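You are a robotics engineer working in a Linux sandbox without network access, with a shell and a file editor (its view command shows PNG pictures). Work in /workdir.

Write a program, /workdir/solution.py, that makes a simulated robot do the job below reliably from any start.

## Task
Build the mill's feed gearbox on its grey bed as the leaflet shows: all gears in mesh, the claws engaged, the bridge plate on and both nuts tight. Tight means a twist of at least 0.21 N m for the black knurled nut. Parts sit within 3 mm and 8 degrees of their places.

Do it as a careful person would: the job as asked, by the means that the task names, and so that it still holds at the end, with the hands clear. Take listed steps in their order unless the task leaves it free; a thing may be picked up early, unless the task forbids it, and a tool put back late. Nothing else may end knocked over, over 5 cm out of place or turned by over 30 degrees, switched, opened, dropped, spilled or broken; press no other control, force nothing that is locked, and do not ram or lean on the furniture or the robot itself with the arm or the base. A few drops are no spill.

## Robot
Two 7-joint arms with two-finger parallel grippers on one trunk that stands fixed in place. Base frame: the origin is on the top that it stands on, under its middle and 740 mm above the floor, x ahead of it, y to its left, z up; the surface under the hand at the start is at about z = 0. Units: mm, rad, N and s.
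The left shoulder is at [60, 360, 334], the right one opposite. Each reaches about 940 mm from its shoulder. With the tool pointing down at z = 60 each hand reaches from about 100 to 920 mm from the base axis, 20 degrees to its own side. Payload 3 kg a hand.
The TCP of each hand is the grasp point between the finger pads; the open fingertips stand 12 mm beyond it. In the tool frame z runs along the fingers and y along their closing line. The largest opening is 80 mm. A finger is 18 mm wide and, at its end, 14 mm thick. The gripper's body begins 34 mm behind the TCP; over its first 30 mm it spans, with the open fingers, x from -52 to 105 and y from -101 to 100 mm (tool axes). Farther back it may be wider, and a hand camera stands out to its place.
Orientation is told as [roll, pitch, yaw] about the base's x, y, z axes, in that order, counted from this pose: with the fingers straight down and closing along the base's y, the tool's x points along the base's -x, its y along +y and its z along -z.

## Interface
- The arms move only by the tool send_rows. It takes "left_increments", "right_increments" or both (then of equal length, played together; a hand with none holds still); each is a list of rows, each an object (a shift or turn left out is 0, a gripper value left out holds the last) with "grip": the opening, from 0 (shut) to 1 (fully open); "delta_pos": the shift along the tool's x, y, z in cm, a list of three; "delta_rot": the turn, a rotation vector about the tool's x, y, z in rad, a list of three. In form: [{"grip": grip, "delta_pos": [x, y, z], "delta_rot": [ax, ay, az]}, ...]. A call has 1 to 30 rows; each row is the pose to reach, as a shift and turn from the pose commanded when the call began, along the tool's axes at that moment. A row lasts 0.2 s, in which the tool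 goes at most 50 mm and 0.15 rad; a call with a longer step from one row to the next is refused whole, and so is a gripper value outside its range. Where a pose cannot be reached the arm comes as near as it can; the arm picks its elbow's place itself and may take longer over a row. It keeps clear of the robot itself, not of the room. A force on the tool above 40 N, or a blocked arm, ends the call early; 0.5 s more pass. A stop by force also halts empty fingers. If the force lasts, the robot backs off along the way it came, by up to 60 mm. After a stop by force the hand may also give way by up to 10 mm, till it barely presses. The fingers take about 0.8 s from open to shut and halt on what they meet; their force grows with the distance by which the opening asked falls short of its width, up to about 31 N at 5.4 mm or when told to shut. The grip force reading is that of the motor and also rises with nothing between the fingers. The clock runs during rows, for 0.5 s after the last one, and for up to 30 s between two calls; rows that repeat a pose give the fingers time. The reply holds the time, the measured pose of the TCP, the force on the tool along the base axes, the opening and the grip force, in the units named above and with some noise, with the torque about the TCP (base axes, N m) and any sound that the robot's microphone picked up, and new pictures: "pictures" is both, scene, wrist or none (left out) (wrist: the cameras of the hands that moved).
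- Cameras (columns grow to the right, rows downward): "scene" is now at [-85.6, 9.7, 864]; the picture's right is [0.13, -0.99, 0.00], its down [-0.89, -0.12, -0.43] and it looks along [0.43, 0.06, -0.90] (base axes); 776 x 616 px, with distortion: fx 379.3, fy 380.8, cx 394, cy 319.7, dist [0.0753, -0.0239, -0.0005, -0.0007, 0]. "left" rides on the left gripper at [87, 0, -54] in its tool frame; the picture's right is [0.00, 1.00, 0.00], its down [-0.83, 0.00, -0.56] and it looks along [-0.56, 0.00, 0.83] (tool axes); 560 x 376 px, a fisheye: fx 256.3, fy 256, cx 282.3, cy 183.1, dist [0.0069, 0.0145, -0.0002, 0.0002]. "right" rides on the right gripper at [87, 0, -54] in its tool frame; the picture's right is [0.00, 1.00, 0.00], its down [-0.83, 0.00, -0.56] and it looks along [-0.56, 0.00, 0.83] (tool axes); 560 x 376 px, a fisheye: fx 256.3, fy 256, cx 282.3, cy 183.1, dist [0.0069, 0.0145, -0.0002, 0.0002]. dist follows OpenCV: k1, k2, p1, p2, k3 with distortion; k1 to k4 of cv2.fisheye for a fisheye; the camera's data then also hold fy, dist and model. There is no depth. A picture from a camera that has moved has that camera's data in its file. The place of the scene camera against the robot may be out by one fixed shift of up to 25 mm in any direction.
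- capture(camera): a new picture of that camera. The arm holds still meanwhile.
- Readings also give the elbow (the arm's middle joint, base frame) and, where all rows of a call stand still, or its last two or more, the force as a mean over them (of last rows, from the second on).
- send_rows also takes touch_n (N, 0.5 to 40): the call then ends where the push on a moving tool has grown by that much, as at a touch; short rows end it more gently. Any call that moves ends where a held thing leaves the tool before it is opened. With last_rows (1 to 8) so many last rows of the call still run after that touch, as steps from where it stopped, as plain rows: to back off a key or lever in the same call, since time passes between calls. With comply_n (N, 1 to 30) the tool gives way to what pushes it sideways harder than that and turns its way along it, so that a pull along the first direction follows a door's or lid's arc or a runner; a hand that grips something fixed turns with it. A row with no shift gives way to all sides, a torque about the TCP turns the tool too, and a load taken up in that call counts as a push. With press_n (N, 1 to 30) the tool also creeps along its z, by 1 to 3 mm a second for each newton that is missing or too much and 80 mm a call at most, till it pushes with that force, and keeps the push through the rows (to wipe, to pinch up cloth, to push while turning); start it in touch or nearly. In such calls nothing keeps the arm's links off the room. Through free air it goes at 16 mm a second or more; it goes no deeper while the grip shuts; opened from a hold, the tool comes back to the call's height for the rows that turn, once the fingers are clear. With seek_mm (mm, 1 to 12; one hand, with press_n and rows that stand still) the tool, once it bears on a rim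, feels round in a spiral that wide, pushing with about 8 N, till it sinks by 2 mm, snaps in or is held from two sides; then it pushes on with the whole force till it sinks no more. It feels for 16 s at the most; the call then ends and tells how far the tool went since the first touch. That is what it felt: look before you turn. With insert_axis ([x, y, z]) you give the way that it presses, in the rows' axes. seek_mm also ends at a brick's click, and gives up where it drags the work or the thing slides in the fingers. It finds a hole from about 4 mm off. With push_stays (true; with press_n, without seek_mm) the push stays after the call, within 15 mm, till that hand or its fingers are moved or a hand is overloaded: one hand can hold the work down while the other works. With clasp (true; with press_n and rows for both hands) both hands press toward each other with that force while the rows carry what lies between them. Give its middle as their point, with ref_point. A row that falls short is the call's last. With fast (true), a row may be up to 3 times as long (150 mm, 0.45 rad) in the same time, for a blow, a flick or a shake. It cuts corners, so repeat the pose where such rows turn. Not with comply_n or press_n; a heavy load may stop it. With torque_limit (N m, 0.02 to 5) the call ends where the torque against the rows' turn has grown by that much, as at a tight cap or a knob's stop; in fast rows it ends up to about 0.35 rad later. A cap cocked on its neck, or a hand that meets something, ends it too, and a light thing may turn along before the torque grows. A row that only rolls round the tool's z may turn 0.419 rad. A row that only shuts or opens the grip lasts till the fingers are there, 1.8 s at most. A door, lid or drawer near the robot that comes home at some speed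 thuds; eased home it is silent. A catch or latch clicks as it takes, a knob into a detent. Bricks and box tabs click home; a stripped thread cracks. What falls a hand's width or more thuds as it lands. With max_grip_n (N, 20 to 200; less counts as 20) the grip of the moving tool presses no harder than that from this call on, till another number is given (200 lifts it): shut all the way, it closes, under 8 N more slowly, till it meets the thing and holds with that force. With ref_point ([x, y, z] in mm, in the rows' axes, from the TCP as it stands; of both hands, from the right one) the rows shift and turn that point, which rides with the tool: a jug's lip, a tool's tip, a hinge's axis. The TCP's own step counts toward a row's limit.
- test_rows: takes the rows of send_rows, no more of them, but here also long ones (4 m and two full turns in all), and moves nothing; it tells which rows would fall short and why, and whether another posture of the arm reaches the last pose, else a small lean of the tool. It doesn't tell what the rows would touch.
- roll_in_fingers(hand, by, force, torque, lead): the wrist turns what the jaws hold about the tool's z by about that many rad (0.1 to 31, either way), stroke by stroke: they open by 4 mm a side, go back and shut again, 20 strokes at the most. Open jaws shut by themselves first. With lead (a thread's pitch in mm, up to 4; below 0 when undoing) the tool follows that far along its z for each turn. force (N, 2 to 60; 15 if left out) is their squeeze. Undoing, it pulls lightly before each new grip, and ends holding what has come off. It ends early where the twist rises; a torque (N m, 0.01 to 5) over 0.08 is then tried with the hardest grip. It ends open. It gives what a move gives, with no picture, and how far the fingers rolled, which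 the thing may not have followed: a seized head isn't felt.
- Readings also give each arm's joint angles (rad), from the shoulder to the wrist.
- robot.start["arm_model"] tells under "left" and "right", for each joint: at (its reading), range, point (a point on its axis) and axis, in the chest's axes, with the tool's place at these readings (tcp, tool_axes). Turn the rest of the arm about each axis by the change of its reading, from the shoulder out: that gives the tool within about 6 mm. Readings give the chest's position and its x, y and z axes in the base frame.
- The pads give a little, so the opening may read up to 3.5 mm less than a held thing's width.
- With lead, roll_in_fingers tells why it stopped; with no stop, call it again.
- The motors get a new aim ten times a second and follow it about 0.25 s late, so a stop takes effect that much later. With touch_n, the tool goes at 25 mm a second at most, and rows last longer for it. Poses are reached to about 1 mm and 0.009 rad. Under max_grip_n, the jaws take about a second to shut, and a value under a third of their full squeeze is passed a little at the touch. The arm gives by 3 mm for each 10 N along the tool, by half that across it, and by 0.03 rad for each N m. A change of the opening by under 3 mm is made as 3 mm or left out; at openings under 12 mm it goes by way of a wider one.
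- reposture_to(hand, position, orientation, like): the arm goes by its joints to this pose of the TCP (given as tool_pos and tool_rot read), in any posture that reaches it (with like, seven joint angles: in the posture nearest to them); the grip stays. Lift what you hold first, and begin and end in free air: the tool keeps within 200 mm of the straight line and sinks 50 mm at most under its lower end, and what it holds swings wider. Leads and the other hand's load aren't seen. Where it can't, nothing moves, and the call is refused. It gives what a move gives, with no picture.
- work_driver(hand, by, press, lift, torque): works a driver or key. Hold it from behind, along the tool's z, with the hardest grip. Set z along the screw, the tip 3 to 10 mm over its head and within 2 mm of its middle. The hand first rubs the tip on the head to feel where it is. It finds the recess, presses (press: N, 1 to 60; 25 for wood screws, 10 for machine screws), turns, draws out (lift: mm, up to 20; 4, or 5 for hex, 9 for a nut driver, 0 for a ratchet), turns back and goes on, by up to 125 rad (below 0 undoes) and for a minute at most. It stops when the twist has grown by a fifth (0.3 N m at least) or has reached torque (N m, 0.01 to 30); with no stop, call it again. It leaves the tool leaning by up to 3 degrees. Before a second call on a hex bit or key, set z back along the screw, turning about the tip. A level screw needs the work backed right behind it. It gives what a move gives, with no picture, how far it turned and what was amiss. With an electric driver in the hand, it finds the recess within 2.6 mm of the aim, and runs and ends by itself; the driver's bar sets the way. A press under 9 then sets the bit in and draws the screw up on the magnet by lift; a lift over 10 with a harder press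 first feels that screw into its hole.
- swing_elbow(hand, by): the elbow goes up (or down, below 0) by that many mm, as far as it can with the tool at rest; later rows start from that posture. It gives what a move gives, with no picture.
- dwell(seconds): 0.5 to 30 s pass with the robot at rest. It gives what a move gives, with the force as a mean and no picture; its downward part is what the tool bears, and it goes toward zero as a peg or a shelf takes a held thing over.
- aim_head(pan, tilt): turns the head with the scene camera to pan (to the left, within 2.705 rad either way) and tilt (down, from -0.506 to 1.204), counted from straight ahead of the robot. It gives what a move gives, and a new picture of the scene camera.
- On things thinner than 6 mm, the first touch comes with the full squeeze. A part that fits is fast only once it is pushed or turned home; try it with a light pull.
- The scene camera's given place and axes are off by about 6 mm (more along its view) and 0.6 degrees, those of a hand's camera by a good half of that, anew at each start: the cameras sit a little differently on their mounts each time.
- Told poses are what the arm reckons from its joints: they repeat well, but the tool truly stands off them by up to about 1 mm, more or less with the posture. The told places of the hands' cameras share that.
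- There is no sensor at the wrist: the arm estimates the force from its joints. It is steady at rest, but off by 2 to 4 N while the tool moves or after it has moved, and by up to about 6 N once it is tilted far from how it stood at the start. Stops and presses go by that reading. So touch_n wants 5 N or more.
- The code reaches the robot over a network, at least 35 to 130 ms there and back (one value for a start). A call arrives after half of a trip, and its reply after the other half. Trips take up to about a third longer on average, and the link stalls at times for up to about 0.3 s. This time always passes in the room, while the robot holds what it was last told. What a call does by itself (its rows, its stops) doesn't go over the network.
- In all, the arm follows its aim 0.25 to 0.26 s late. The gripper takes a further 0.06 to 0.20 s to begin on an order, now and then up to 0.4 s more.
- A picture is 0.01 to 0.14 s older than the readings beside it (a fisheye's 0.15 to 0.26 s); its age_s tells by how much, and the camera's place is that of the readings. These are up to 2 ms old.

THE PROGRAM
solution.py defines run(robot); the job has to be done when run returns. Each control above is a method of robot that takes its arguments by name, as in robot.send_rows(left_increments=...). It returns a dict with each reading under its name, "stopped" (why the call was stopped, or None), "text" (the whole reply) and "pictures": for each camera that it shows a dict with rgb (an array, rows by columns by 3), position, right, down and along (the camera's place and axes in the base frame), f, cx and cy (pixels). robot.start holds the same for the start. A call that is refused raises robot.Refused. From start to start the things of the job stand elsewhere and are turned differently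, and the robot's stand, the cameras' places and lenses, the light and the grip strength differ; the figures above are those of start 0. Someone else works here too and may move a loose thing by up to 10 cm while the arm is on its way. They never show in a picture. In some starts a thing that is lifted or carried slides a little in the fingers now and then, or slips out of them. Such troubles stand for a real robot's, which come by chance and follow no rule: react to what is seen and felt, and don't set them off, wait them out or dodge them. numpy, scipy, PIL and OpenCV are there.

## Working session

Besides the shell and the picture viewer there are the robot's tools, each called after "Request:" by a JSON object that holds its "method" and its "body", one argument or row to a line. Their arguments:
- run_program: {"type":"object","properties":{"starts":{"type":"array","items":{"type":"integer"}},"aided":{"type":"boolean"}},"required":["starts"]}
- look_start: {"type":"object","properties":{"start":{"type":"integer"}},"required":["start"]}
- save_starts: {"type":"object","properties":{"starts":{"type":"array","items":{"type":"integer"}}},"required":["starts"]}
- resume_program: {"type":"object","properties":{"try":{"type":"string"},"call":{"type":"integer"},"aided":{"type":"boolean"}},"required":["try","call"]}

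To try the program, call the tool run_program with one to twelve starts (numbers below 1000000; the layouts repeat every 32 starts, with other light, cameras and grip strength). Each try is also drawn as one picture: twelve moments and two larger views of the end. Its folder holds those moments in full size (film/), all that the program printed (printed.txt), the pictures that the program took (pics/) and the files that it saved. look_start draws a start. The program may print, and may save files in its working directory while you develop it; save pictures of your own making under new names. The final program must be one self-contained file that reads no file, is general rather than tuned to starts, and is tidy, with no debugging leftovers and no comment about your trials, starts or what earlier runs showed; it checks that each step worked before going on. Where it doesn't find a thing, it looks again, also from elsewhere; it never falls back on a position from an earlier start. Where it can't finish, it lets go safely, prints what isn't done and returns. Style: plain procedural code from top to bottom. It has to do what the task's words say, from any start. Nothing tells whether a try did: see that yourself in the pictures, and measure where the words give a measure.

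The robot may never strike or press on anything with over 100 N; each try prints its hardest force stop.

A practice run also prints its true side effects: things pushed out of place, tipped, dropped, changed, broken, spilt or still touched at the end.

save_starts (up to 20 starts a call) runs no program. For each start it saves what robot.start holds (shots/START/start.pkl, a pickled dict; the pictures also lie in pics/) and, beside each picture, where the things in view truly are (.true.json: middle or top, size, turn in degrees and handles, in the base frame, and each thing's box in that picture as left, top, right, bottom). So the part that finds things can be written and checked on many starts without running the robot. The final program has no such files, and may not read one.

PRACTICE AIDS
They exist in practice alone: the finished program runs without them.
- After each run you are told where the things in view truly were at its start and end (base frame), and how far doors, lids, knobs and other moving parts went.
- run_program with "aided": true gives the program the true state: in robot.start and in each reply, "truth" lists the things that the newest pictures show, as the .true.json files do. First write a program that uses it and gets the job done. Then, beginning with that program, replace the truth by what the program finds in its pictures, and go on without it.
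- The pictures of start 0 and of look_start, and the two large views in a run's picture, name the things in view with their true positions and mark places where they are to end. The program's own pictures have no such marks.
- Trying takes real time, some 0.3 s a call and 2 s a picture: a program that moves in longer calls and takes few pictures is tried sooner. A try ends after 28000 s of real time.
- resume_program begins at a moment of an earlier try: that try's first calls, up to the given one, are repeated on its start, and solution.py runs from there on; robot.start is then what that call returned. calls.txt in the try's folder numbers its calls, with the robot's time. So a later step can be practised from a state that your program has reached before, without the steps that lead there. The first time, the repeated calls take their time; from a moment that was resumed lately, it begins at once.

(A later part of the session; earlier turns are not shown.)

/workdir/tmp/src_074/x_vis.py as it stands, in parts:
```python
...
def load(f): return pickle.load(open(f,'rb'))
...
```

Request:
{"method": "run_program", "body": {
  "starts": [240,241,242,243,244,245,246,247,248,249,250,251]
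}}

```text
start 240: the program ran to its end; ended at 2214 s after 1526 calls; force stops 0; side effects: none; picture: runs/075_start240/film.png
truly, at the start (base frame, mm): steel axle middle [245.0, 340.0, 44.0], turned -90.0 degrees; flanged bush middle [176.0, 18.0, 24.0], turned -101.0 degrees; steel axle middle [245.0, 300.0, 44.0], turned -90.0 degrees; flanged bush middle [120.0, 185.0, 24.0], turned 36.0 degrees; steel axle middle [245.0, 260.0, 44.0], turned -90.0 degrees; flanged bush middle [387.0, 385.0, 24.0], turned -11.0 degrees; black gear middle [98.0, -133.0, 21.0], turned 104.0 degrees; steel gear middle [176.0, -230.0, 12.0], turned 22.0 degrees; brass gear middle [375.0, -169.0, 12.0], turned 57.0 degrees; short spacer middle [464.0, -62.0, 12.0], turned -118.0 degrees; cream gear middle [341.0, -279.0, 9.0], turned -25.0 degrees; blue pillar middle [335.0, 383.0, 24.0], turned 178.0 degrees; blue pillar middle [328.0, -22.0, 24.0], turned -124.0 degrees; bridge plate middle [389.0, 11.0, 5.0], turned -82.0 degrees; black knurled nut middle [394.0, 297.0, 9.0], turned 98.0 degrees; black knurled nut middle [455.0, 231.0, 9.0], turned 37.0 degrees
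truly, at the end (base frame, mm): steel axle middle [267.0, 58.0, 43.0], turned -147.0 degrees; steel axle middle [267.0, 5.0, 43.0], turned -134.0 degrees; steel axle middle [267.0, 110.0, 43.0], turned -89.0 degrees; black gear middle [267.0, 110.0, 45.0], turned 170.0 degrees; steel gear middle [267.0, 58.0, 36.0], turned 63.0 degrees; brass gear middle [267.0, 58.0, 54.0], turned 76.0 degrees; cream gear middle [267.0, 4.0, 56.0], turned -11.0 degrees; blue pillar middle [267.0, -58.0, 44.0], turned 135.0 degrees; blue pillar middle [267.0, 158.0, 44.0], turned -169.0 degrees; bridge plate middle [267.0, 50.0, 72.0], turned -90.0 degrees; black knurled nut middle [267.0, 157.0, 86.0], turned 138.0 degrees; black knurled nut middle [267.0, -58.0, 86.0], turned 26.0 degrees; axle stand middle [245.0, 299.0, 10.0], turned -90.0 degrees; gearbox leaflet middle [629.0, 34.0, 133.0], turned -90.0 degrees
The axle slipped from the fingers.
The nuts took twists of 0.28 and 0.29 N m.
The gearbox is built.

start 241: the program ran to its end; ended at 1948 s after 1262 calls; force stops 1, the hardest at 40 N; side effects: none; picture: runs/075_start241/film.png
truly, at the start (base frame, mm): steel axle middle [240.0, 113.0, 44.0], turned -84.0 degrees; flanged bush middle [82.0, 132.0, 24.0], turned 71.0 degrees; steel axle middle [244.0, 73.0, 44.0], turned -84.0 degrees; flanged bush middle [196.0, -142.0, 24.0], turned 113.0 degrees; steel axle middle [248.0, 33.0, 44.0], turned -84.0 degrees; flanged bush middle [353.0, -1.0, 24.0], turned -177.0 degrees; black gear middle [470.0, -368.0, 21.0], turned -22.0 degrees; steel gear middle [161.0, -464.0, 12.0], turned 169.0 degrees; brass gear middle [303.0, -514.0, 12.0], turned 49.0 degrees; short spacer middle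 [367.0, -445.0, 12.0], turned 64.0 degrees; cream gear middle [250.0, -362.0, 9.0], turned 89.0 degrees; blue pillar middle [129.0, -12.0, 24.0], turned -93.0 degrees; blue pillar middle [180.0, -57.0, 24.0], turned -40.0 degrees; bridge plate middle [354.0, -166.0, 5.0], turned -91.0 degrees; black knurled nut middle [426.0, 73.0, 9.0], turned 89.0 degrees; black knurled nut middle [470.0, -44.0, 9.0], turned 128.0 degrees
truly, at the end (base frame, mm): steel axle middle [267.0, -195.0, 43.0], turned -56.0 degrees; steel axle middle [267.0, -142.0, 43.0], turned -123.0 degrees; steel axle middle [267.0, -90.0, 43.0], turned -101.0 degrees; black gear middle [267.0, -89.0, 45.0], turned 8.0 degrees; steel gear middle [267.0, -141.0, 36.0], turned 131.0 degrees; brass gear middle [267.0, -142.0, 54.0], turned 120.0 degrees; cream gear middle [268.0, -195.0, 56.0], turned 100.0 degrees; blue pillar middle [267.0, -42.0, 44.0], turned -153.0 degrees; blue pillar middle [267.0, -258.0, 44.0], turned -115.0 degrees; bridge plate middle [267.0, -150.0, 72.0], turned -90.0 degrees; black knurled nut middle [267.0, -42.0, 86.0], turned 58.0 degrees; black knurled nut middle [267.0, -257.0, 86.0], turned 66.0 degrees; gearbox leaflet middle [618.0, -99.0, 133.0], turned -89.0 degrees; axle stand middle [244.0, 74.0, 10.0], turned -84.0 degrees; black collar middle [242.0, -690.0, 6.0], turned -90.0 degrees
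The bush slipped from the fingers.
The nuts took twists of 0.35 and 0.35 N m.
The gearbox is built.

start 242: the program ran to its end; ended at 1602 s after 1060 calls; force stops 0; side effects: none; picture: runs/075_start242/film.png
truly, at the start (base frame, mm): steel axle middle [217.0, 289.0, 44.0], turned -87.0 degrees; flanged bush middle [240.0, 360.0, 24.0], turned 153.0 degrees; steel axle middle [219.0, 249.0, 44.0], turned -87.0 degrees; flanged bush middle [405.0, 180.0, 24.0], turned 164.0 degrees; steel axle middle [221.0, 209.0, 44.0], turned -87.0 degrees; flanged bush middle [82.0, 198.0, 24.0], turned 127.0 degrees; black gear middle [157.0, -80.0, 21.0], turned 44.0 degrees; steel gear middle [288.0, -166.0, 12.0], turned 145.0 degrees; brass gear middle [68.0, -150.0, 12.0], turned -81.0 degrees; short spacer middle [460.0, 154.0, 12.0], turned -126.0 degrees; cream gear middle [426.0, -133.0, 9.0], turned -177.0 degrees; blue pillar middle [359.0, 281.0, 24.0], turned 147.0 degrees; blue pillar middle [359.0, 362.0, 24.0], turned 15.0 degrees; bridge plate middle [348.0, 97.0, 5.0], turned 95.0 degrees; black knurled nut middle [280.0, 444.0, 9.0], turned -49.0 degrees; black knurled nut middle [400.0, -281.0, 9.0], turned -149.0 degrees
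truly, at the end (base frame, mm): steel axle middle [267.0, 5.0, 43.0], turned -42.0 degrees; steel axle middle [267.0, 57.0, 43.0], turned -117.0 degrees; steel axle middle [267.0, 110.0, 43.0], turned -118.0 degrees; black gear middle [267.0, 111.0, 45.0], turned 87.0 degrees; steel gear middle [267.0, 58.0, 36.0], turned 115.0 degrees; brass gear middle [267.0, 58.0, 54.0], turned -133.0 degrees; cream gear middle [267.0, 6.0, 56.0], turned -147.0 degrees; blue pillar middle [267.0, 158.0, 44.0], turned 87.0 degrees; blue pillar middle [267.0, -57.0, 44.0], turned -15.0 degrees; bridge plate middle [267.0, 50.0, 72.0], turned -90.0 degrees; black knurled nut middle [267.0, -58.0, 86.0], turned 160.0 degrees; black knurled nut middle [267.0, 157.0, 86.0], turned -31.0 degrees; axle stand middle [219.0, 248.0, 10.0], turned -87.0 degrees; gearbox leaflet middle [633.0, 66.0, 133.0], turned -88.0 degrees
The nuts took twists of 0.35 and 0.37 N m.
The gearbox is built.

start 243: the program ran to its end; ended at 4593 s after 3180 calls; force stops 0; side effects: none; picture: runs/075_start243/film.png
truly, at the start (base frame, mm): steel axle middle [164.0, 22.0, 44.0], turned -116.0 degrees; flanged bush middle [501.0, -9.0, 24.0], turned 67.0 degrees; steel axle middle [146.0, -13.0, 44.0], turned -116.0 degrees; flanged bush middle [117.0, -132.0, 24.0], turned 36.0 degrees; steel axle middle [129.0, -49.0, 44.0], turned -116.0 degrees; flanged bush middle [416.0, 180.0, 24.0], turned 92.0 degrees; black gear middle [207.0, -504.0, 21.0], turned 151.0 degrees; steel gear middle [226.0, -410.0, 12.0], turned -145.0 degrees; brass gear middle [167.0, -205.0, 12.0], turned -161.0 degrees; short spacer middle [236.0, -323.0, 12.0], turned -137.0 degrees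; cream gear middle [442.0, -417.0, 9.0], turned -101.0 degrees; blue pillar middle [356.0, 101.0, 24.0], turned 160.0 degrees; blue pillar middle [118.0, 95.0, 24.0], turned -117.0 degrees; bridge plate middle [365.0, -147.0, 5.0], turned 92.0 degrees; black knurled nut middle [331.0, 159.0, 9.0], turned 167.0 degrees; black knurled nut middle [478.0, -277.0, 9.0], turned -67.0 degrees
truly, at the end (base frame, mm): steel axle middle [267.0, -195.0, 43.0], turned -131.0 degrees; flanged bush middle [267.0, -195.0, 44.0], turned -32.0 degrees; steel axle middle [267.0, -90.0, 43.0], turned -86.0 degrees; flanged bush middle [267.0, -142.0, 44.0], turned 122.0 degrees; steel axle middle [267.0, -142.0, 43.0], turned -11.0 degrees; flanged bush middle [267.0, -90.0, 44.0], turned 43.0 degrees; black gear middle [267.0, -89.0, 45.0], turned -18.0 degrees; steel gear middle [268.0, -142.0, 36.0], turned 159.0 degrees; brass gear middle [268.0, -142.0, 59.0], turned 143.0 degrees; short spacer middle [267.0, -195.0, 36.0], turned 119.0 degrees; cream gear middle [442.0, -417.0, 9.0], turned -101.0 degrees; blue pillar middle [118.0, 95.0, 24.0], turned -117.0 degrees; bridge plate middle [406.0, -93.0, 5.0], turned 91.0 degrees; black knurled nut middle [478.0, -277.0, 9.0], turned -67.0 degrees; axle stand middle [147.0, -12.0, 10.0], turned -116.0 degrees; black collar middle [242.0, -690.0, 6.0], turned -90.0 degrees
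The plate slipped from the fingers.
The axle slipped from the fingers.
The steel gear slipped from the fingers.
The steel gear slipped from the fingers.
The steel gear slipped from the fingers.
The brass gear slipped from the fingers.
The brass gear slipped from the fingers.
The brass gear slipped from the fingers.
Stopped: the brass gear could not be set in. Not done: brass gear, cream gear, pillar, pillar, plate, nut, nut.

start 244: the program ran to its end; ended at 1963 s after 1324 calls; force stops 1, the hardest at 40 N; side effects: none; picture: runs/075_start244/film.png
truly, at the start (base frame, mm): steel axle middle [180.0, 139.0, 44.0], turned -113.0 degrees; flanged bush middle [505.0, 47.0, 24.0], turned 134.0 degrees; steel axle middle [165.0, 102.0, 44.0], turned -113.0 degrees; flanged bush middle [149.0, 250.0, 24.0], turned -150.0 degrees; steel axle middle [149.0, 65.0, 44.0], turned -113.0 degrees; flanged bush middle [378.0, 167.0, 24.0], turned 178.0 degrees; black gear middle [313.0, -318.0, 21.0], turned 160.0 degrees; steel gear middle [433.0, -328.0, 12.0], turned 3.0 degrees; brass gear middle [193.0, -336.0, 12.0], turned 136.0 degrees; short spacer middle [466.0, -121.0, 12.0], turned -127.0 degrees; cream gear middle [124.0, -66.0, 9.0], turned 121.0 degrees; blue pillar middle [380.0, 275.0, 24.0], turned -98.0 degrees; blue pillar middle [313.0, 232.0, 24.0], turned -6.0 degrees; bridge plate middle [349.0, -109.0, 5.0], turned -95.0 degrees; black knurled nut middle [411.0, 222.0, 9.0], turned 15.0 degrees; black knurled nut middle [479.0, -31.0, 9.0], turned 0.0 degrees
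truly, at the end (base frame, mm): steel axle middle [267.0, -95.0, 43.0], turned -146.0 degrees; steel axle middle [267.0, -43.0, 43.0], turned -112.0 degrees; steel axle middle [267.0, 10.0, 43.0], turned -81.0 degrees; black gear middle [267.0, 10.0, 45.0], turned 162.0 degrees; steel gear middle [268.0, -43.0, 36.0], turned 3.0 degrees; brass gear middle [267.0, -43.0, 54.0], turned 122.0 degrees; cream gear middle [267.0, -95.0, 56.0], turned 97.0 degrees; blue pillar middle [267.0, 57.0, 44.0], turned -128.0 degrees; blue pillar middle [267.0, -158.0, 44.0], turned -96.0 degrees; bridge plate middle [267.0, -50.0, 72.0], turned -90.0 degrees; black knurled nut middle [267.0, 57.0, 86.0], turned 16.0 degrees; black knurled nut middle [267.0, -157.0, 86.0], turned 62.0 degrees; axle stand middle [164.0, 101.0, 10.0], turned -113.0 degrees; gearbox leaflet middle [638.0, -31.0, 133.0], turned -91.0 degrees
The bush slipped from the fingers.
The spacer slipped from the fingers.
The nut slipped from the fingers.
The nuts took twists of 0.34 and 0.27 N m.
The gearbox is built.

start 245: the program ran to its end; ended at 728 s after 487 calls; force stops 0; side effects: none; picture: runs/075_start245/film.png
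truly, at the start (base frame, mm): steel axle middle [247.0, 811.0, 44.0], turned -87.0 degrees; flanged bush middle [161.0, 703.0, 24.0], turned 12.0 degrees; steel axle middle [249.0, 771.0, 44.0], turned -87.0 degrees; flanged bush middle [127.0, 630.0, 24.0], turned -63.0 degrees; steel axle middle [251.0, 731.0, 44.0], turned -87.0 degrees; flanged bush middle [331.0, 738.0, 24.0], turned -64.0 degrees; steel gear middle [189.0, 290.0, 12.0], turned 164.0 degrees; brass gear middle [103.0, 468.0, 12.0], turned 163.0 degrees; short spacer middle [355.0, 197.0, 12.0], turned -129.0 degrees; cream gear middle [469.0, 521.0, 9.0], turned -89.0 degrees; blue pillar middle [475.0, 594.0, 24.0], turned -55.0 degrees; blue pillar middle [43.0, 745.0, 24.0], turned -152.0 degrees; bridge plate middle [363.0, 540.0, 5.0], turned -103.0 degrees; black knurled nut middle [210.0, 607.0, 9.0], turned 53.0 degrees; black knurled nut middle [404.0, 745.0, 9.0], turned 58.0 degrees; handwheel leaflet middle [631.0, -130.0, 133.0], turned -90.0 degrees
truly, at the end (base frame, mm): steel axle middle [255.0, 563.0, 25.0], turned -17.0 degrees; flanged bush middle [161.0, 703.0, 24.0], turned 12.0 degrees; steel axle middle [267.0, 557.0, 43.0], turned -153.0 degrees; flanged bush middle [127.0, 630.0, 24.0], turned -63.0 degrees; steel axle middle [267.0, 610.0, 43.0], turned -72.0 degrees; flanged bush middle [331.0, 738.0, 24.0], turned -64.0 degrees; steel gear middle [400.0, 317.0, 12.0], turned 179.0 degrees; brass gear middle [358.0, 837.0, 12.0], turned 146.0 degrees; short spacer middle [355.0, 197.0, 12.0], turned -129.0 degrees; cream gear middle [469.0, 521.0, 9.0], turned -89.0 degrees; blue pillar middle [43.0, 745.0, 24.0], turned -152.0 degrees; bridge plate middle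 [419.0, 898.0, 5.0], turned 150.0 degrees; black knurled nut middle [400.0, 638.0, 9.0], turned 46.0 degrees; black knurled nut middle [404.0, 745.0, 9.0], turned 58.0 degrees; axle stand middle [249.0, 770.0, 10.0], turned -87.0 degrees; gearbox leaflet middle [636.0, 573.0, 133.0], turned -88.0 degrees
Stopped: no way to take the axle. Not done: axle, bush, bush, bush, black gear, steel gear, spacer, brass gear, cream gear, pillar, pillar, plate, nut, nut.

start 246: the program ran to its end; ended at 2313 s after 1569 calls; force stops 0; side effects: none; picture: runs/075_start246/film.png
truly, at the start (base frame, mm): steel axle middle [190.0, 272.0, 44.0], turned -53.0 degrees; flanged bush middle [464.0, 117.0, 24.0], turned 111.0 degrees; steel axle middle [214.0, 240.0, 44.0], turned -53.0 degrees; flanged bush middle [354.0, 140.0, 24.0], turned -15.0 degrees; steel axle middle [238.0, 209.0, 44.0], turned -53.0 degrees; flanged bush middle [184.0, 113.0, 24.0], turned 154.0 degrees; black gear middle [383.0, -282.0, 21.0], turned -126.0 degrees; steel gear middle [474.0, -188.0, 12.0], turned 88.0 degrees; brass gear middle [154.0, -62.0, 12.0], turned 62.0 degrees; short spacer middle [209.0, -272.0, 12.0], turned -58.0 degrees; cream gear middle [470.0, -389.0, 9.0], turned 0.0 degrees; blue pillar middle [354.0, 288.0, 24.0], turned 161.0 degrees; blue pillar middle [356.0, 195.0, 24.0], turned 57.0 degrees; bridge plate middle [362.0, -100.0, 5.0], turned -94.0 degrees; black knurled nut middle [304.0, 283.0, 9.0], turned 7.0 degrees; black knurled nut middle [462.0, -82.0, 9.0], turned -104.0 degrees
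truly, at the end (base frame, mm): steel axle middle [267.0, -95.0, 43.0], turned 101.0 degrees; flanged bush middle [267.0, -95.0, 44.0], turned 43.0 degrees; steel axle middle [267.0, -43.0, 43.0], turned -34.0 degrees; flanged bush middle [267.0, -43.0, 44.0], turned 57.0 degrees; steel axle middle [267.0, 10.0, 43.0], turned -98.0 degrees; flanged bush middle [267.0, 10.0, 44.0], turned 148.0 degrees; black gear middle [267.0, 11.0, 45.0], turned -124.0 degrees; steel gear middle [267.0, -43.0, 36.0], turned -124.0 degrees; brass gear middle [267.0, -43.0, 54.0], turned -4.0 degrees; short spacer middle [267.0, -95.0, 36.0], turned -13.0 degrees; cream gear middle [267.0, -95.0, 56.0], turned 161.0 degrees; blue pillar middle [267.0, -158.0, 44.0], turned 163.0 degrees; blue pillar middle [267.0, 58.0, 44.0], turned 125.0 degrees; bridge plate middle [267.0, -50.0, 72.0], turned -90.0 degrees; black knurled nut middle [267.0, -157.0, 86.0], turned -99.0 degrees; black knurled nut middle [267.0, 58.0, 86.0], turned -2.0 degrees
The plate slipped from the fingers.
The bush slipped from the fingers.
The spacer slipped from the fingers.
The pillar slipped from the fingers.
The pillar slipped from the fingers.
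The pillar slipped from the fingers.
The nuts took twists of 0.31 and 0.32 N m.
The gearbox is built.

start 247: the program ran to its end; ended at 1652 s after 1039 calls; force stops 0; side effects: none; picture: runs/075_start247/film.png
truly, at the start (base frame, mm): steel axle middle [213.0, 269.0, 44.0], turned -57.0 degrees; flanged bush middle [57.0, 84.0, 24.0], turned -108.0 degrees; steel axle middle [235.0, 236.0, 44.0], turned -57.0 degrees; flanged bush middle [322.0, 198.0, 24.0], turned -31.0 degrees; steel axle middle [256.0, 202.0, 44.0], turned -57.0 degrees; flanged bush middle [376.0, 204.0, 24.0], turned 152.0 degrees; black gear middle [441.0, -193.0, 21.0], turned -175.0 degrees; steel gear middle [117.0, -202.0, 12.0], turned -71.0 degrees; brass gear middle [335.0, -183.0, 12.0], turned 53.0 degrees; short spacer middle [317.0, -314.0, 12.0], turned -113.0 degrees; cream gear middle [124.0, -52.0, 9.0], turned 8.0 degrees; blue pillar middle [285.0, -43.0, 24.0], turned 173.0 degrees; blue pillar middle [99.0, 135.0, 24.0], turned 154.0 degrees; bridge plate middle [357.0, 26.0, 5.0], turned -85.0 degrees; black knurled nut middle [206.0, 385.0, 9.0], turned -39.0 degrees; black knurled nut middle [441.0, 25.0, 9.0], turned -159.0 degrees
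truly, at the end (base frame, mm): steel axle middle [217.0, -45.0, 43.0], turned 18.0 degrees; flanged bush middle [217.0, -45.0, 44.0], turned -52.0 degrees; steel axle middle [217.0, 8.0, 43.0], turned -86.0 degrees; flanged bush middle [217.0, 8.0, 44.0], turned -45.0 degrees; steel axle middle [217.0, 60.0, 43.0], turned -57.0 degrees; flanged bush middle [217.0, 60.0, 44.0], turned 77.0 degrees; black gear middle [217.0, 61.0, 45.0], turned -99.0 degrees; steel gear middle [217.0, 8.0, 36.0], turned -100.0 degrees; brass gear middle [217.0, 8.0, 54.0], turned 123.0 degrees; short spacer middle [217.0, -46.0, 36.0], turned -82.0 degrees; cream gear middle [217.0, -46.0, 56.0], turned -124.0 degrees; blue pillar middle [217.0, -108.0, 44.0], turned -112.0 degrees; blue pillar middle [217.0, 108.0, 44.0], turned 139.0 degrees; bridge plate middle [217.0, 0.0, 72.0], turned -90.0 degrees; black knurled nut middle [217.0, -107.0, 86.0], turned 12.0 degrees; black knurled nut middle [217.0, 108.0, 86.0], turned -18.0 degrees
The nuts took twists of 0.45 and 0.45 N m.
The gearbox is built.

start 248: the program ran to its end; ended at 1575 s after 1039 calls; force stops 0; side effects: none; picture: runs/075_start248/film.png
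truly, at the start (base frame, mm): steel axle middle [168.0, 249.0, 44.0], turned -106.0 degrees; flanged bush middle [178.0, -32.0, 24.0], turned 17.0 degrees; steel axle middle [157.0, 211.0, 44.0], turned -106.0 degrees; flanged bush middle [479.0, -44.0, 24.0], turned 46.0 degrees; steel axle middle [146.0, 173.0, 44.0], turned -106.0 degrees; flanged bush middle [271.0, 178.0, 24.0], turned 49.0 degrees; black gear middle [313.0, -338.0, 21.0], turned 87.0 degrees; steel gear middle [47.0, -201.0, 12.0], turned -67.0 degrees; brass gear middle [228.0, -269.0, 12.0], turned 68.0 degrees; short spacer middle [336.0, -142.0, 12.0], turned 111.0 degrees; cream gear middle [434.0, -237.0, 9.0], turned -169.0 degrees; blue pillar middle [152.0, 17.0, 24.0], turned -109.0 degrees; blue pillar middle [537.0, 249.0, 24.0], turned 25.0 degrees; bridge plate middle [399.0, 1.0, 5.0], turned -83.0 degrees; black knurled nut middle [260.0, 385.0, 9.0], turned 20.0 degrees; black knurled nut middle [425.0, 217.0, 9.0], turned -5.0 degrees
truly, at the end (base frame, mm): steel axle middle [267.0, -95.0, 43.0], turned -33.0 degrees; steel axle middle [267.0, -43.0, 43.0], turned -77.0 degrees; flanged bush middle [267.0, 10.0, 44.0], turned 137.0 degrees; steel axle middle [267.0, 10.0, 43.0], turned -91.0 degrees; flanged bush middle [267.0, -43.0, 44.0], turned 5.0 degrees; black gear middle [267.0, 10.0, 45.0], turned 90.0 degrees; steel gear middle [267.0, -43.0, 36.0], turned 128.0 degrees; brass gear middle [267.0, -43.0, 54.0], turned 134.0 degrees; short spacer middle [267.0, -95.0, 36.0], turned 21.0 degrees; cream gear middle [267.0, -94.0, 56.0], turned -103.0 degrees; blue pillar middle [267.0, 57.0, 44.0], turned -154.0 degrees; blue pillar middle [267.0, -158.0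, 44.0], turned -35.0 degrees; bridge plate middle [267.0, -50.0, 72.0], turned -90.0 degrees; black knurled nut middle [267.0, -157.0, 86.0], turned 131.0 degrees; black knurled nut middle [267.0, 58.0, 86.0], turned -13.0 degrees; axle stand middle [156.0, 210.0, 10.0], turned -106.0 degrees
The nuts took twists of 0.36 and 0.34 N m.
The gearbox is built.

start 249: the program ran to its end; ended at 1569 s after 1035 calls; force stops 0; side effects: none; picture: runs/075_start249/film.png
truly, at the start (base frame, mm): steel axle middle [247.0, 237.0, 44.0], turned -96.0 degrees; flanged bush middle [169.0, 276.0, 24.0], turned 126.0 degrees; steel axle middle [243.0, 197.0, 44.0], turned -96.0 degrees; flanged bush middle [136.0, 59.0, 24.0], turned 11.0 degrees; steel axle middle [238.0, 157.0, 44.0], turned -96.0 degrees; flanged bush middle [504.0, 237.0, 24.0], turned -145.0 degrees; black gear middle [336.0, -366.0, 21.0], turned 93.0 degrees; steel gear middle [63.0, -108.0, 12.0], turned -7.0 degrees; brass gear middle [376.0, -153.0, 12.0], turned 106.0 degrees; short spacer middle [453.0, -352.0, 12.0], turned 19.0 degrees; cream gear middle [423.0, -273.0, 9.0], turned -147.0 degrees; blue pillar middle [227.0, 90.0, 24.0], turned 56.0 degrees; blue pillar middle [458.0, -50.0, 24.0], turned -45.0 degrees; bridge plate middle [349.0, 41.0, 5.0], turned -74.0 degrees; black knurled nut middle [466.0, -105.0, 9.0], turned -52.0 degrees; black knurled nut middle [307.0, -232.0, 9.0], turned 107.0 degrees
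truly, at the end (base frame, mm): steel axle middle [267.0, -95.0, 43.0], turned -159.0 degrees; steel axle middle [267.0, -42.0, 43.0], turned -98.0 degrees; steel axle middle [267.0, 10.0, 43.0], turned -111.0 degrees; black gear middle [267.0, 10.0, 45.0], turned 91.0 degrees; steel gear middle [267.0, -42.0, 36.0], turned 64.0 degrees; brass gear middle [267.0, -42.0, 54.0], turned -164.0 degrees; cream gear middle [267.0, -94.0, 56.0], turned -128.0 degrees; blue pillar middle [267.0, -158.0, 44.0], turned 27.0 degrees; blue pillar middle [267.0, 58.0, 44.0], turned -30.0 degrees; bridge plate middle [267.0, -50.0, 72.0], turned -90.0 degrees; black knurled nut middle [267.0, 58.0, 86.0], turned 46.0 degrees; black knurled nut middle [267.0, -157.0, 86.0], turned -73.0 degrees; axle stand middle [242.0, 195.0, 10.0], turned -96.0 degrees; gearbox leaflet middle [637.0, -35.0, 133.0], turned -90.0 degrees
The plate slipped from the fingers.
The nuts took twists of 0.28 and 0.29 N m.
The gearbox is built.

start 250: the program ran to its end; ended at 1868 s after 1112 calls; force stops 0; side effects: none; picture: runs/075_start250/film.png
truly, at the start (base frame, mm): steel axle middle [247.0, 435.0, 44.0], turned -103.0 degrees; flanged bush middle [109.0, 144.0, 24.0], turned 128.0 degrees; steel axle middle [238.0, 396.0, 44.0], turned -103.0 degrees; flanged bush middle [414.0, 269.0, 24.0], turned 75.0 degrees; steel axle middle [230.0, 357.0, 44.0], turned -103.0 degrees; flanged bush middle [343.0, 268.0, 24.0], turned -98.0 degrees; black gear middle [140.0, -191.0, 21.0], turned -140.0 degrees; steel gear middle [281.0, -60.0, 12.0], turned -173.0 degrees; brass gear middle [289.0, -154.0, 12.0], turned 27.0 degrees; short spacer middle [476.0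, 88.0, 12.0], turned -48.0 degrees; cream gear middle [391.0, -124.0, 9.0], turned -119.0 degrees; blue pillar middle [456.0, 396.0, 24.0], turned 180.0 degrees; blue pillar middle [459.0, 328.0, 24.0], turned 29.0 degrees; bridge plate middle [387.0, 62.0, 5.0], turned -102.0 degrees; black knurled nut middle [165.0, 313.0, 9.0], turned -98.0 degrees; black knurled nut middle [178.0, 8.0, 9.0], turned 9.0 degrees
truly, at the end (base frame, mm): steel axle middle [267.0, 210.0, 43.0], turned 151.0 degrees; flanged bush middle [267.0, 210.0, 44.0], turned 97.0 degrees; steel axle middle [267.0, 158.0, 43.0], turned 149.0 degrees; steel axle middle [267.0, 105.0, 43.0], turned -56.0 degrees; black gear middle [266.0, 211.0, 45.0], turned 73.0 degrees; steel gear middle [267.0, 158.0, 36.0], turned 125.0 degrees; brass gear middle [266.0, 158.0, 54.0], turned 127.0 degrees; cream gear middle [266.0, 106.0, 56.0], turned -155.0 degrees; blue pillar middle [267.0, 42.0, 44.0], turned 135.0 degrees; blue pillar middle [267.0, 258.0, 44.0], turned 104.0 degrees; bridge plate middle [267.0, 150.0, 72.0], turned -90.0 degrees; black knurled nut middle [267.0, 43.0, 86.0], turned 165.0 degrees; black knurled nut middle [267.0, 258.0, 86.0], turned 75.0 degrees; axle stand middle [238.0, 396.0, 10.0], turned -102.0 degrees; gearbox leaflet middle [631.0, 150.0, 133.0], turned -90.0 degrees; bridge clamp middle [237.0, 830.0, 10.0], turned -94.0 degrees
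The nuts took twists of 0.27 and 0.31 N m.
The gearbox is built.

start 251: the program ran to its end; ended at 1729 s after 1130 calls; force stops 0; side effects: none; picture: runs/075_start251/film.png
truly, at the start (base frame, mm): steel axle middle [136.0, 56.0, 44.0], turned -77.0 degrees; flanged bush middle [194.0, -164.0, 24.0], turned -71.0 degrees; steel axle middle [144.0, 17.0, 44.0], turned -77.0 degrees; flanged bush middle [455.0, 150.0, 24.0], turned 81.0 degrees; steel axle middle [153.0, -22.0, 44.0], turned -77.0 degrees; flanged bush middle [213.0, 184.0, 24.0], turned 79.0 degrees; black gear middle [377.0, -464.0, 21.0], turned 156.0 degrees; steel gear middle [472.0, 31.0, 12.0], turned -175.0 degrees; brass gear middle [177.0, -330.0, 12.0], turned -107.0 degrees; short spacer middle [269.0, -281.0, 12.0], turned -22.0 degrees; cream gear middle [461.0, -357.0, 9.0], turned 174.0 degrees; blue pillar middle [217.0, 62.0, 24.0], turned -161.0 degrees; blue pillar middle [377.0, 258.0, 24.0], turned 69.0 degrees; bridge plate middle [362.0, -102.0, 5.0], turned 92.0 degrees; black knurled nut middle [181.0, 255.0, 9.0], turned -63.0 degrees; black knurled nut middle [305.0, 145.0, 9.0], turned -87.0 degrees
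truly, at the end (base frame, mm): steel axle middle [267.0, -145.0, 43.0], turned -54.0 degrees; steel axle middle [267.0, -40.0, 43.0], turned -123.0 degrees; steel axle middle [267.0, -92.0, 43.0], turned -46.0 degrees; black gear middle [268.0, -40.0, 45.0], turned 47.0 degrees; steel gear middle [267.0, -92.0, 36.0], turned 60.0 degrees; brass gear middle [267.0, -92.0, 54.0], turned 66.0 degrees; cream gear middle [267.0, -145.0, 56.0], turned -132.0 degrees; blue pillar middle [267.0, -208.0, 44.0], turned -177.0 degrees; blue pillar middle [267.0, 7.0, 44.0], turned 38.0 degrees; bridge plate middle [267.0, -99.0, 72.0], turned -90.0 degrees; black knurled nut middle [267.0, -207.0, 86.0], turned 90.0 degrees; black knurled nut middle [267.0, 8.0, 86.0], turned -74.0 degrees; axle stand middle [145.0, 17.0, 10.0], turned -78.0 degrees; gearbox leaflet middle [634.0, -57.0, 133.0], turned -91.0 degrees; black collar middle [242.0, -640.0, 6.0], turned -90.0 degrees
The nuts took twists of 0.27 and 0.27 N m.
The gearbox is built.
```

```bash
cd /workdir; ls runs/075_start245/pics | grep png | tr '\n' ' '; echo; ls runs/075_start243/pics | grep png | tr '\n' ' '; echo; cat tmp/lv.py | head -30; cat tmp/mock.py; cat runs/075_start245/pics/$(ls runs/075_start245/pics | grep json | tail -1); nproc
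```

```text
000_left.png 000_right.png 000_scene.png 004_right.png 006_right.png 009_right.png 013_right.png 019_left.png 021_left.png 024_left.png 028_left.png 034_left.png 039_left.png 044_left.png 049_left.png 053_left.png 060_left.png 065_left.png 070_left.png 075_left.png 077_left.png 080_left.png 082_left.png 085_left.png 093_left.png 095_left.png 122_left.png 125_left.png 152_left.png 154_left.png 178_left.png 180_left.png 203_left.png 206_left.png 240_left.png 242_left.png 289_left.png 297_left.png 302_left.png 304_left.png 306_left.png 312_left.png 321_left.png 329_left.png 342_left.png 352_left.png 354_left.png 399_left.png 408_left.png 416_left.png 418_left.png 444_left.png 446_left.png 478_left.png 486_left.png 494_left.png 496_left.png 
000_left.png 000_right.png 000_scene.png 004_right.png 006_right.png 009_right.png 013_right.png 019_left.png 021_left.png 024_left.png 028_left.png 034_left.png 039_left.png 044_left.png 051_left.png 057_left.png 064_left.png 069_left.png 073_left.png 079_left.png 081_left.png 084_left.png 090_right.png 095_right.png 1007_left.png 1009_left.png 100_right.png 105_right.png 1075_left.png 1077_left.png 109_right.png 1138_left.png 1140_left.png 116_right.png 1202_left.png 1204_left.png 121_right.png 125_right.png 1265_left.png 1267_left.png 131_right.png 1327_left.png 1329_left.png 133_right.png 135_right.png 138_right.png 1396_left.png 1398_left.png 140_right.png 1458_left.png 1460_left.png 1521_left.png 1523_left.png 152_left.png 154_left.png 1584_left.png 1586_left.png 163_left.png 1647_left.png 1649_left.png 165_left.png 1710_left.png 1712_left.png 1772_left.png 1774_left.png 178_left.png 181_left.png 1835_left.png 1837_left.png 1898_left.png 1900_left.png 190_left.png 192_left.png 1960_left.png 1962_left.png 2023_left.png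 2025_left.png 2091_left.png 2093_left.png 2153_left.png 2155_left.png 2216_left.png 2218_left.png 2278_left.png 227_left.png 2280_left.png 229_left.png 2341_left.png 2343_left.png 2403_left.png 2405_left.png 244_left.png 2466_left.png 2468_left.png 2528_left.png 2530_left.png 253_left.png 2591_left.png 2593_left.png 261_left.png 263_left.png 2658_left.png 2660_left.png 2726_left.png 2728_left.png 2788_left.png 2790_left.png 2851_left.png 2853_left.png 2913_left.png 2915_left.png 2928_left.png 2948_left.png 2950_left.png 298_left.png 300_left.png 3011_left.png 3013_left.png 3078_left.png 3080_left.png 3141_left.png 3143_left.png 3203_left.png 3205_left.png 334_left.png 336_left.png 345_left.png 354_left.png 362_left.png 364_left.png 401_left.png 403_left.png 440_left.png 442_left.png 481_right.png 483_right.png 545_right.png 547_right.png 562_right.png 571_right.png 608_right.png 610_right.png 624_right.png 632_right.png 670_right.png 672_right.png 687_right.png 695_right.png 729_right.png 731_right.png 763_left.png 765_left.png 814_left.png 816_left.png 852_left.png 854_left.png 869_left.png 877_left.png 885_left.png 887_left.png 904_left.png 912_left.png 918_left.png 921_left.png 929_left.png 937_left.png 945_left.png 947_left.png 957_left.png 965_left.png 975_right.png 977_right.png 
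import sys,glob,pickle
exec(open('/workdir/solution.py').read())
def lv(f, mount=None):
    d=pickle.load(open(f,'rb')); h=d['hand']
    S.setdefault('mat',{}); S.setdefault('mount',{}); S.setdefault('bed',{})
    S['reading']=d['r']; S['mount'][h]=d['mount'] if mount is None else mount; S['bed'][h]=d['bed']
    v=make_view(h,d['pic'],*d['pose']); v['rgb']=d['pic']['rgb']; v['d']=d
    return v
def crop(v,centre,half=40,k=5,pts=()):
    c=project(v,np.array([centre],float))[0]
    M=np.array([[k,0,k*(half-c[0])],[0,k,k*(half-c[1])]])
    im=cv2.warpAffine(v['rgb'],M,(2*half*k,2*half*k),flags=cv2.INTER_CUBIC)[...,::-1].copy()
    for P in pts:
        for p in project(v,np.array(P,float).reshape(-1,3)):
            q=M@np.r_[p,1]; cv2.circle(im,(int(q[0]*8),int(q[1]*8)),8,(0,0,255),-1,cv2.LINE_AA,3)
    return im
def grid_out(ims,n,f='/workdir/tmp/m.png'):
    ims=list(ims)
    while len(ims)%n: ims.append(ims[0]*0)
    cv2.imwrite(f,np.vstack([np.hstack(ims[i:i+n]) for i in range(0,len(ims),n)]))
import sys,pickle,time
exec(open('/workdir/solution.py').read())
log=print
def load(path):
    S.clear(); S.update(pickle.load(open(path,'rb'))); S['reading']={}; S['views']=[]
def show(p): return p and ('%.1f'%p[0],p[2],p[3]['name'],'later',np.array(p[3]['later']),p[4])
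{"position": [478.2, 144.7, 68.3], "right": [-0.967, 0.2547, -0.0007], "down": [0.1341, 0.5114, 0.8488], "along": [0.2166, 0.8207, -0.5287], "f": 256.3, "cx": 282.3, "cy": 183.1, "fy": 256.0, "dist": [0.0069, 0.0145, -0.0002, 0.0002], "model": "fisheye", "age_s": 0.242}2
```

View /workdir/runs/075_start245/film.png

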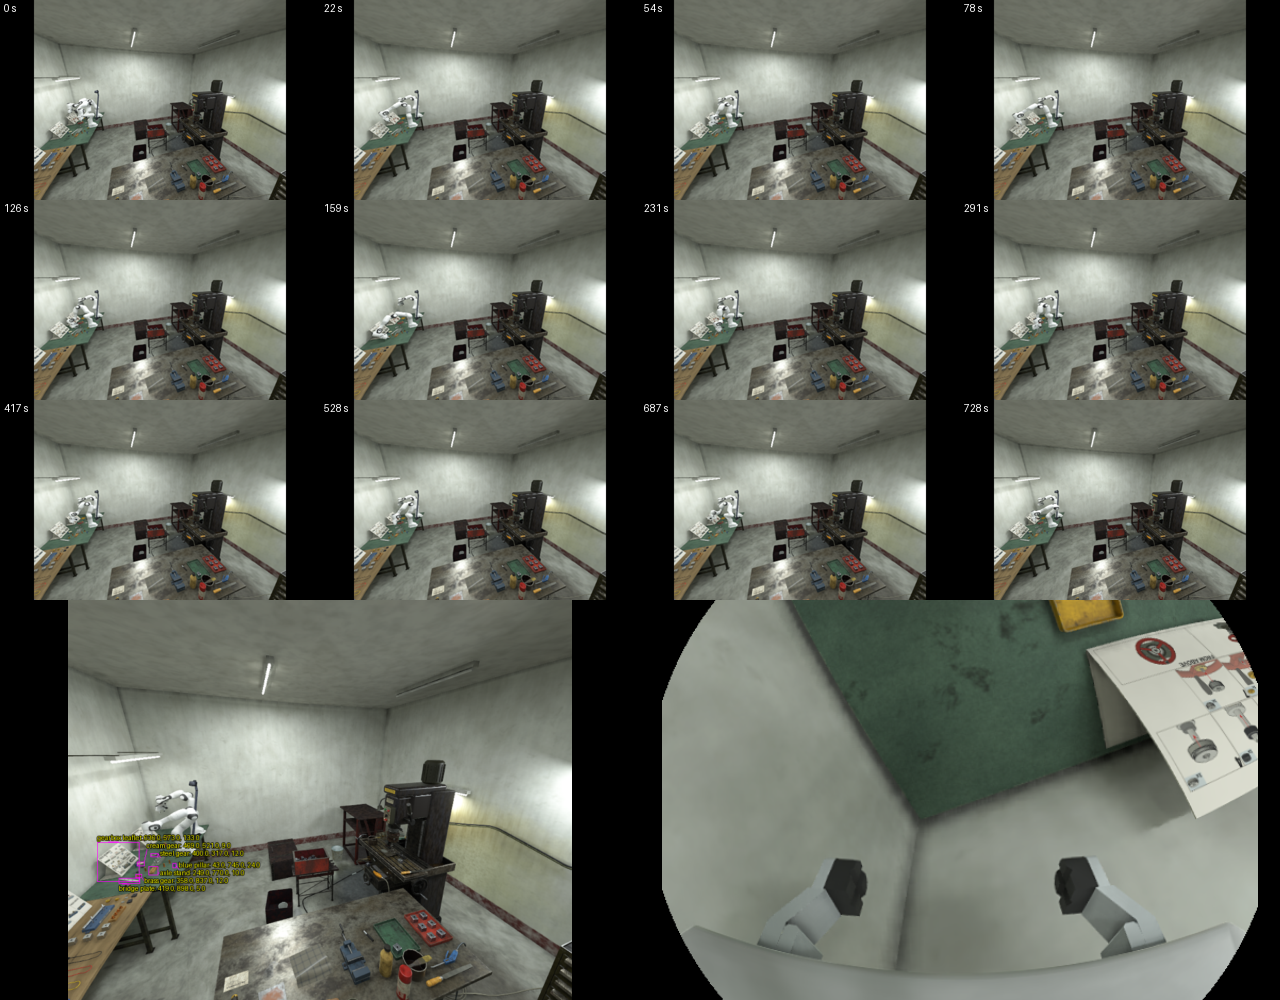

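View /workdir/runs/075_start243/film.png

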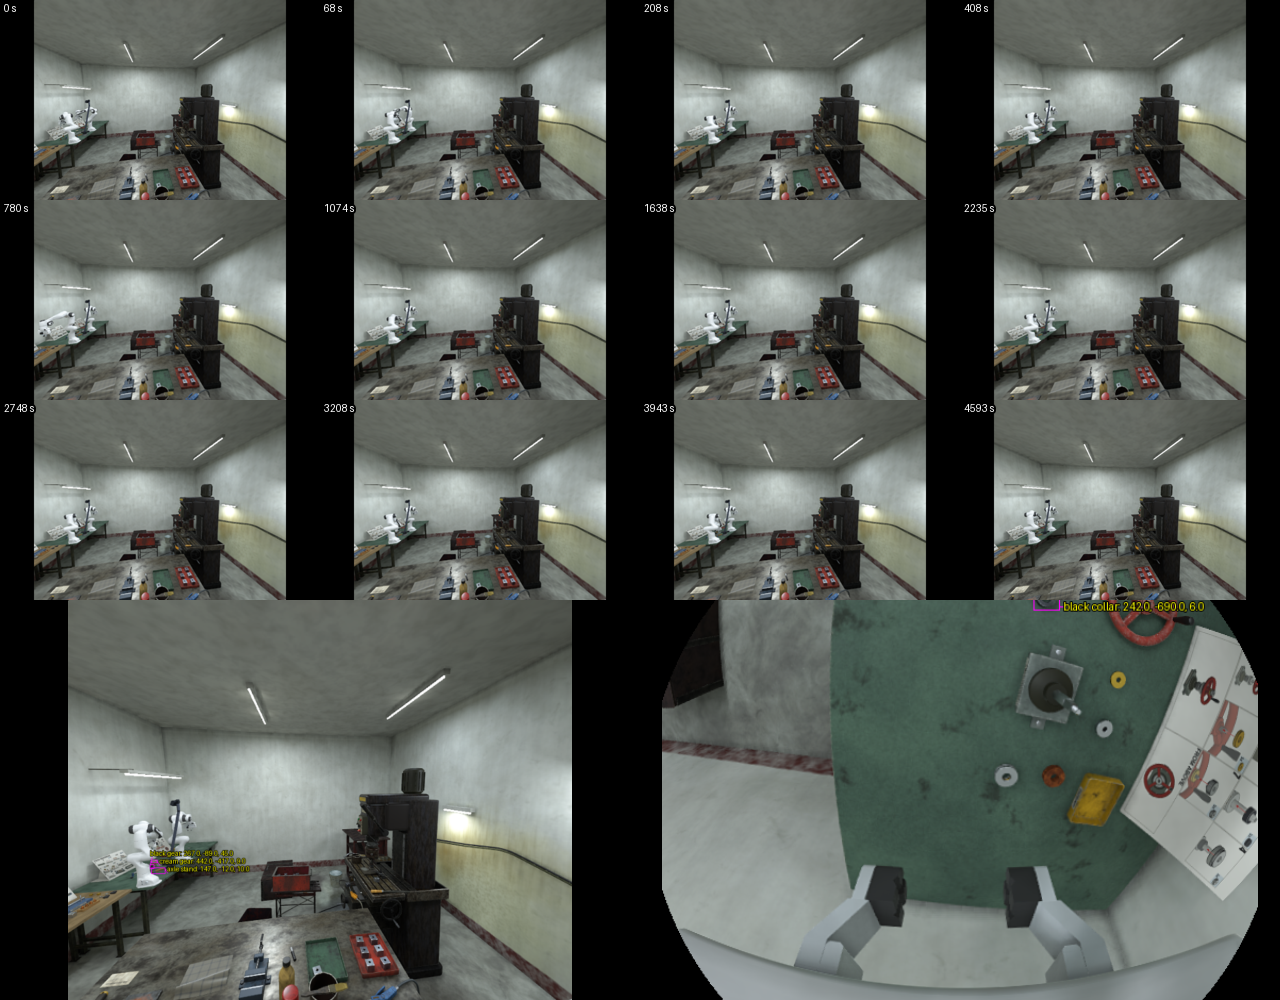

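```bash
cd /workdir && cat > tmp/sheet.py <<'EOF'
import sys,cv2,json,numpy as np
run,out,cols=sys.argv[1],sys.argv[2],int(sys.argv[3]); ims=[]
for n in sys.argv[4:]:
    im=cv2.imread(f'/workdir/runs/{run}/pics/{n}.png')[:330,40:520].copy()
    j=json.load(open(f'/workdir/runs/{run}/pics/{n}.json'))
    cv2.putText(im,n+' '+str([round(v) for v in j['position']]),(5,18),0,.55,(0,255,255),2); ims.append(im)
while len(ims)%cols: ims.append(ims[0]*0)
cv2.imwrite(out,np.vstack([np.hstack(ims[i:i+cols]) for i in range(0,len(ims),cols)]))
EOF
python3 tmp/sheet.py 075_start245 tmp/m.png 4 240_left 242_left 289_left 297_left 302_left 304_left 306_left 312_left 321_left 329_left 342_left 352_left 354_left 399_left 408_left 416_left 418_left 444_left 446_left 478_left 486_left 494_left 496_left
python3 tmp/sheet.py 075_start243 tmp/m2.png 4 852_left 854_left 869_left 877_left 887_left 904_left 921_left 947_left 957_left 965_left 977_right 1007_left 1009_left 1077_left 1140_left 1204_left 1267_left 1329_left 1398_left 3205_left
sed -n 225,490p runs/075_start245/calls.txt | awk '{printf "%s:%s:%s ", $1,$2,substr($4,1,2)}'
```

```text
225:336.2:se 226:336.9:se 227:338.2:se 228:355.3:se 229:356.0:se 230:357.2:se 231:357.9:se 232:359.3:se 233:360.8:se 234:362.3:se 235:362.4:te 236:363.4:se 237:365.8:re 238:365.9:te 239:367.2:se 240:368.9:se 241:369.9:se 242:373.0:se 243:374.1:se 244:376.0:se 245:376.1:te 246:377.0:se 247:379.1:re 248:379.1:te 249:380.4:se 250:381.7:se 251:382.7:se 252:382.7:te 253:383.7:se 254:384.6:se 255:389.8:re 256:389.9:te 257:391.2:se 258:392.5:se 259:393.6:se 260:395.4:se 261:396.4:se 262:400.0:re 263:400.9:se 264:403.1:re 265:404.8:se 266:406.9:re 267:407.8:se 268:408.4:te 269:409.7:re 270:409.8:te 271:410.9:se 272:412.2:se 273:413.2:se 274:413.2:te 275:414.2:se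 276:415.3:se 277:417.2:re 278:417.2:te 279:419.9:se 280:421.3:se 281:422.2:se 282:423.9:te 283:424.8:se 284:425.9:se 285:429.8:re 286:429.8:te 287:430.6:se 288:431.9:se 289:432.8:se 290:433.0:te 291:433.9:se 292:434.7:se 293:436.2:re 294:438.4:re 295:439.2:re 296:442.6:re 297:446.6:re 298:446.6:te 299:447.3:se 300:448.7:se 301:449.6:se 302:452.6:te 303:453.5:se 304:454.2:se 305:458.2:re 306:461.0:re 307:461.1:te 308:461.8:se 309:463.9:se 310:464.9:se 311:466.2:se 312:467.1:se 313:467.9:se 314:468.6:se 315:471.2:se 316:472.7:se 317:473.8:se 318:473.9:te 319:474.6:se 320:478.4:re 321:478.4:te 322:479.7:se 323:480.6:se 324:481.9:se 325:482.6:se 326:483.7:se 327:500.7:se 328:501.4:se 329:502.6:se 330:503.3:se 331:504.5:se 332:516.0:se 333:516.7:se 334:517.9:se 335:518.6:se 336:520.0:se 337:521.5:se 338:523.6:se 339:523.6:te 340:525.1:se 341:528.1:re 342:528.2:te 343:529.5:se 344:531.2:se 345:532.2:se 346:535.3:se 347:537.0:se 348:538.9:se 349:539.0:te 350:540.7:se 351:542.8:re 352:542.8:te 353:544.4:se 354:545.7:se 355:546.6:se 356:546.7:te 357:548.4:se 358:549.3:se 359:554.7:re 360:554.8:te 361:556.0:se 362:557.4:se 363:558.3:se 364:561.6:te 365:562.6:se 366:564.3:se 367:568.5:re 368:568.5:te 369:570.2:se 370:572.1:se 371:573.1:se 372:574.5:se 373:575.4:se 374:576.2:se 375:576.9:se 376:578.1:se 377:578.8:se 378:579.6:se 379:580.8:se 380:581.5:se 381:582.2:se 382:583.5:se 383:584.2:se 384:584.9:se 385:586.1:se 386:586.8:se 387:587.6:se 388:588.7:se 389:589.5:se 390:590.8:se 391:592.0:se 392:594.4:te 393:595.4:se 394:600.4:re 395:600.4:te 396:601.3:se 397:602.7:se 398:603.6:se 399:605.2:se 400:606.1:se 401:606.9:se 402:608.5:se 403:610.6:se 404:612.1:se 405:614.2:se 406:614.3:te 407:615.2:se 408:617.5:re 409:622.2:re 410:624.4:re 411:627.4:re 412:632.4:re 413:632.5:te 414:633.2:se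 415:634.5:se 416:639.8:se 417:640.5:se 418:642.2:se 419:643.7:se 420:645.0:se 421:647.0:se 422:647.1:te 423:647.8:se 424:652.7:re 425:655.2:re 426:655.2:te 427:656.0:se 428:657.3:se 429:658.3:se 430:658.3:te 431:659.4:se 432:660.1:se 433:662.7:re 434:662.7:te 435:663.4:se 436:664.8:se 437:665.7:se 438:667.0:te 439:667.9:se 440:668.6:se 441:673.8:re 442:673.9:te 443:674.6:se 444:676.7:se 445:677.7:se 446:678.9:se 447:679.8:se 448:680.6:se 449:681.3:se 450:683.3:se 451:685.0:se 452:686.4:se 453:686.5:te 454:687.2:se 455:688.5:se 456:694.9:re 457:698.8:re 458:698.9:te 459:699.6:se 460:700.5:se 461:701.8:se 462:702.5:se 463:706.3:se 464:707.8:se 465:709.0:se 466:709.0:te 467:709.8:se 468:712.8:re 469:712.9:te 470:714.2:se 471:715.7:se 472:716.6:se 473:719.5:se 474:720.2:se 475:721.6:se 476:722.5:se 477:726.6:se 478:727.7:se 
```

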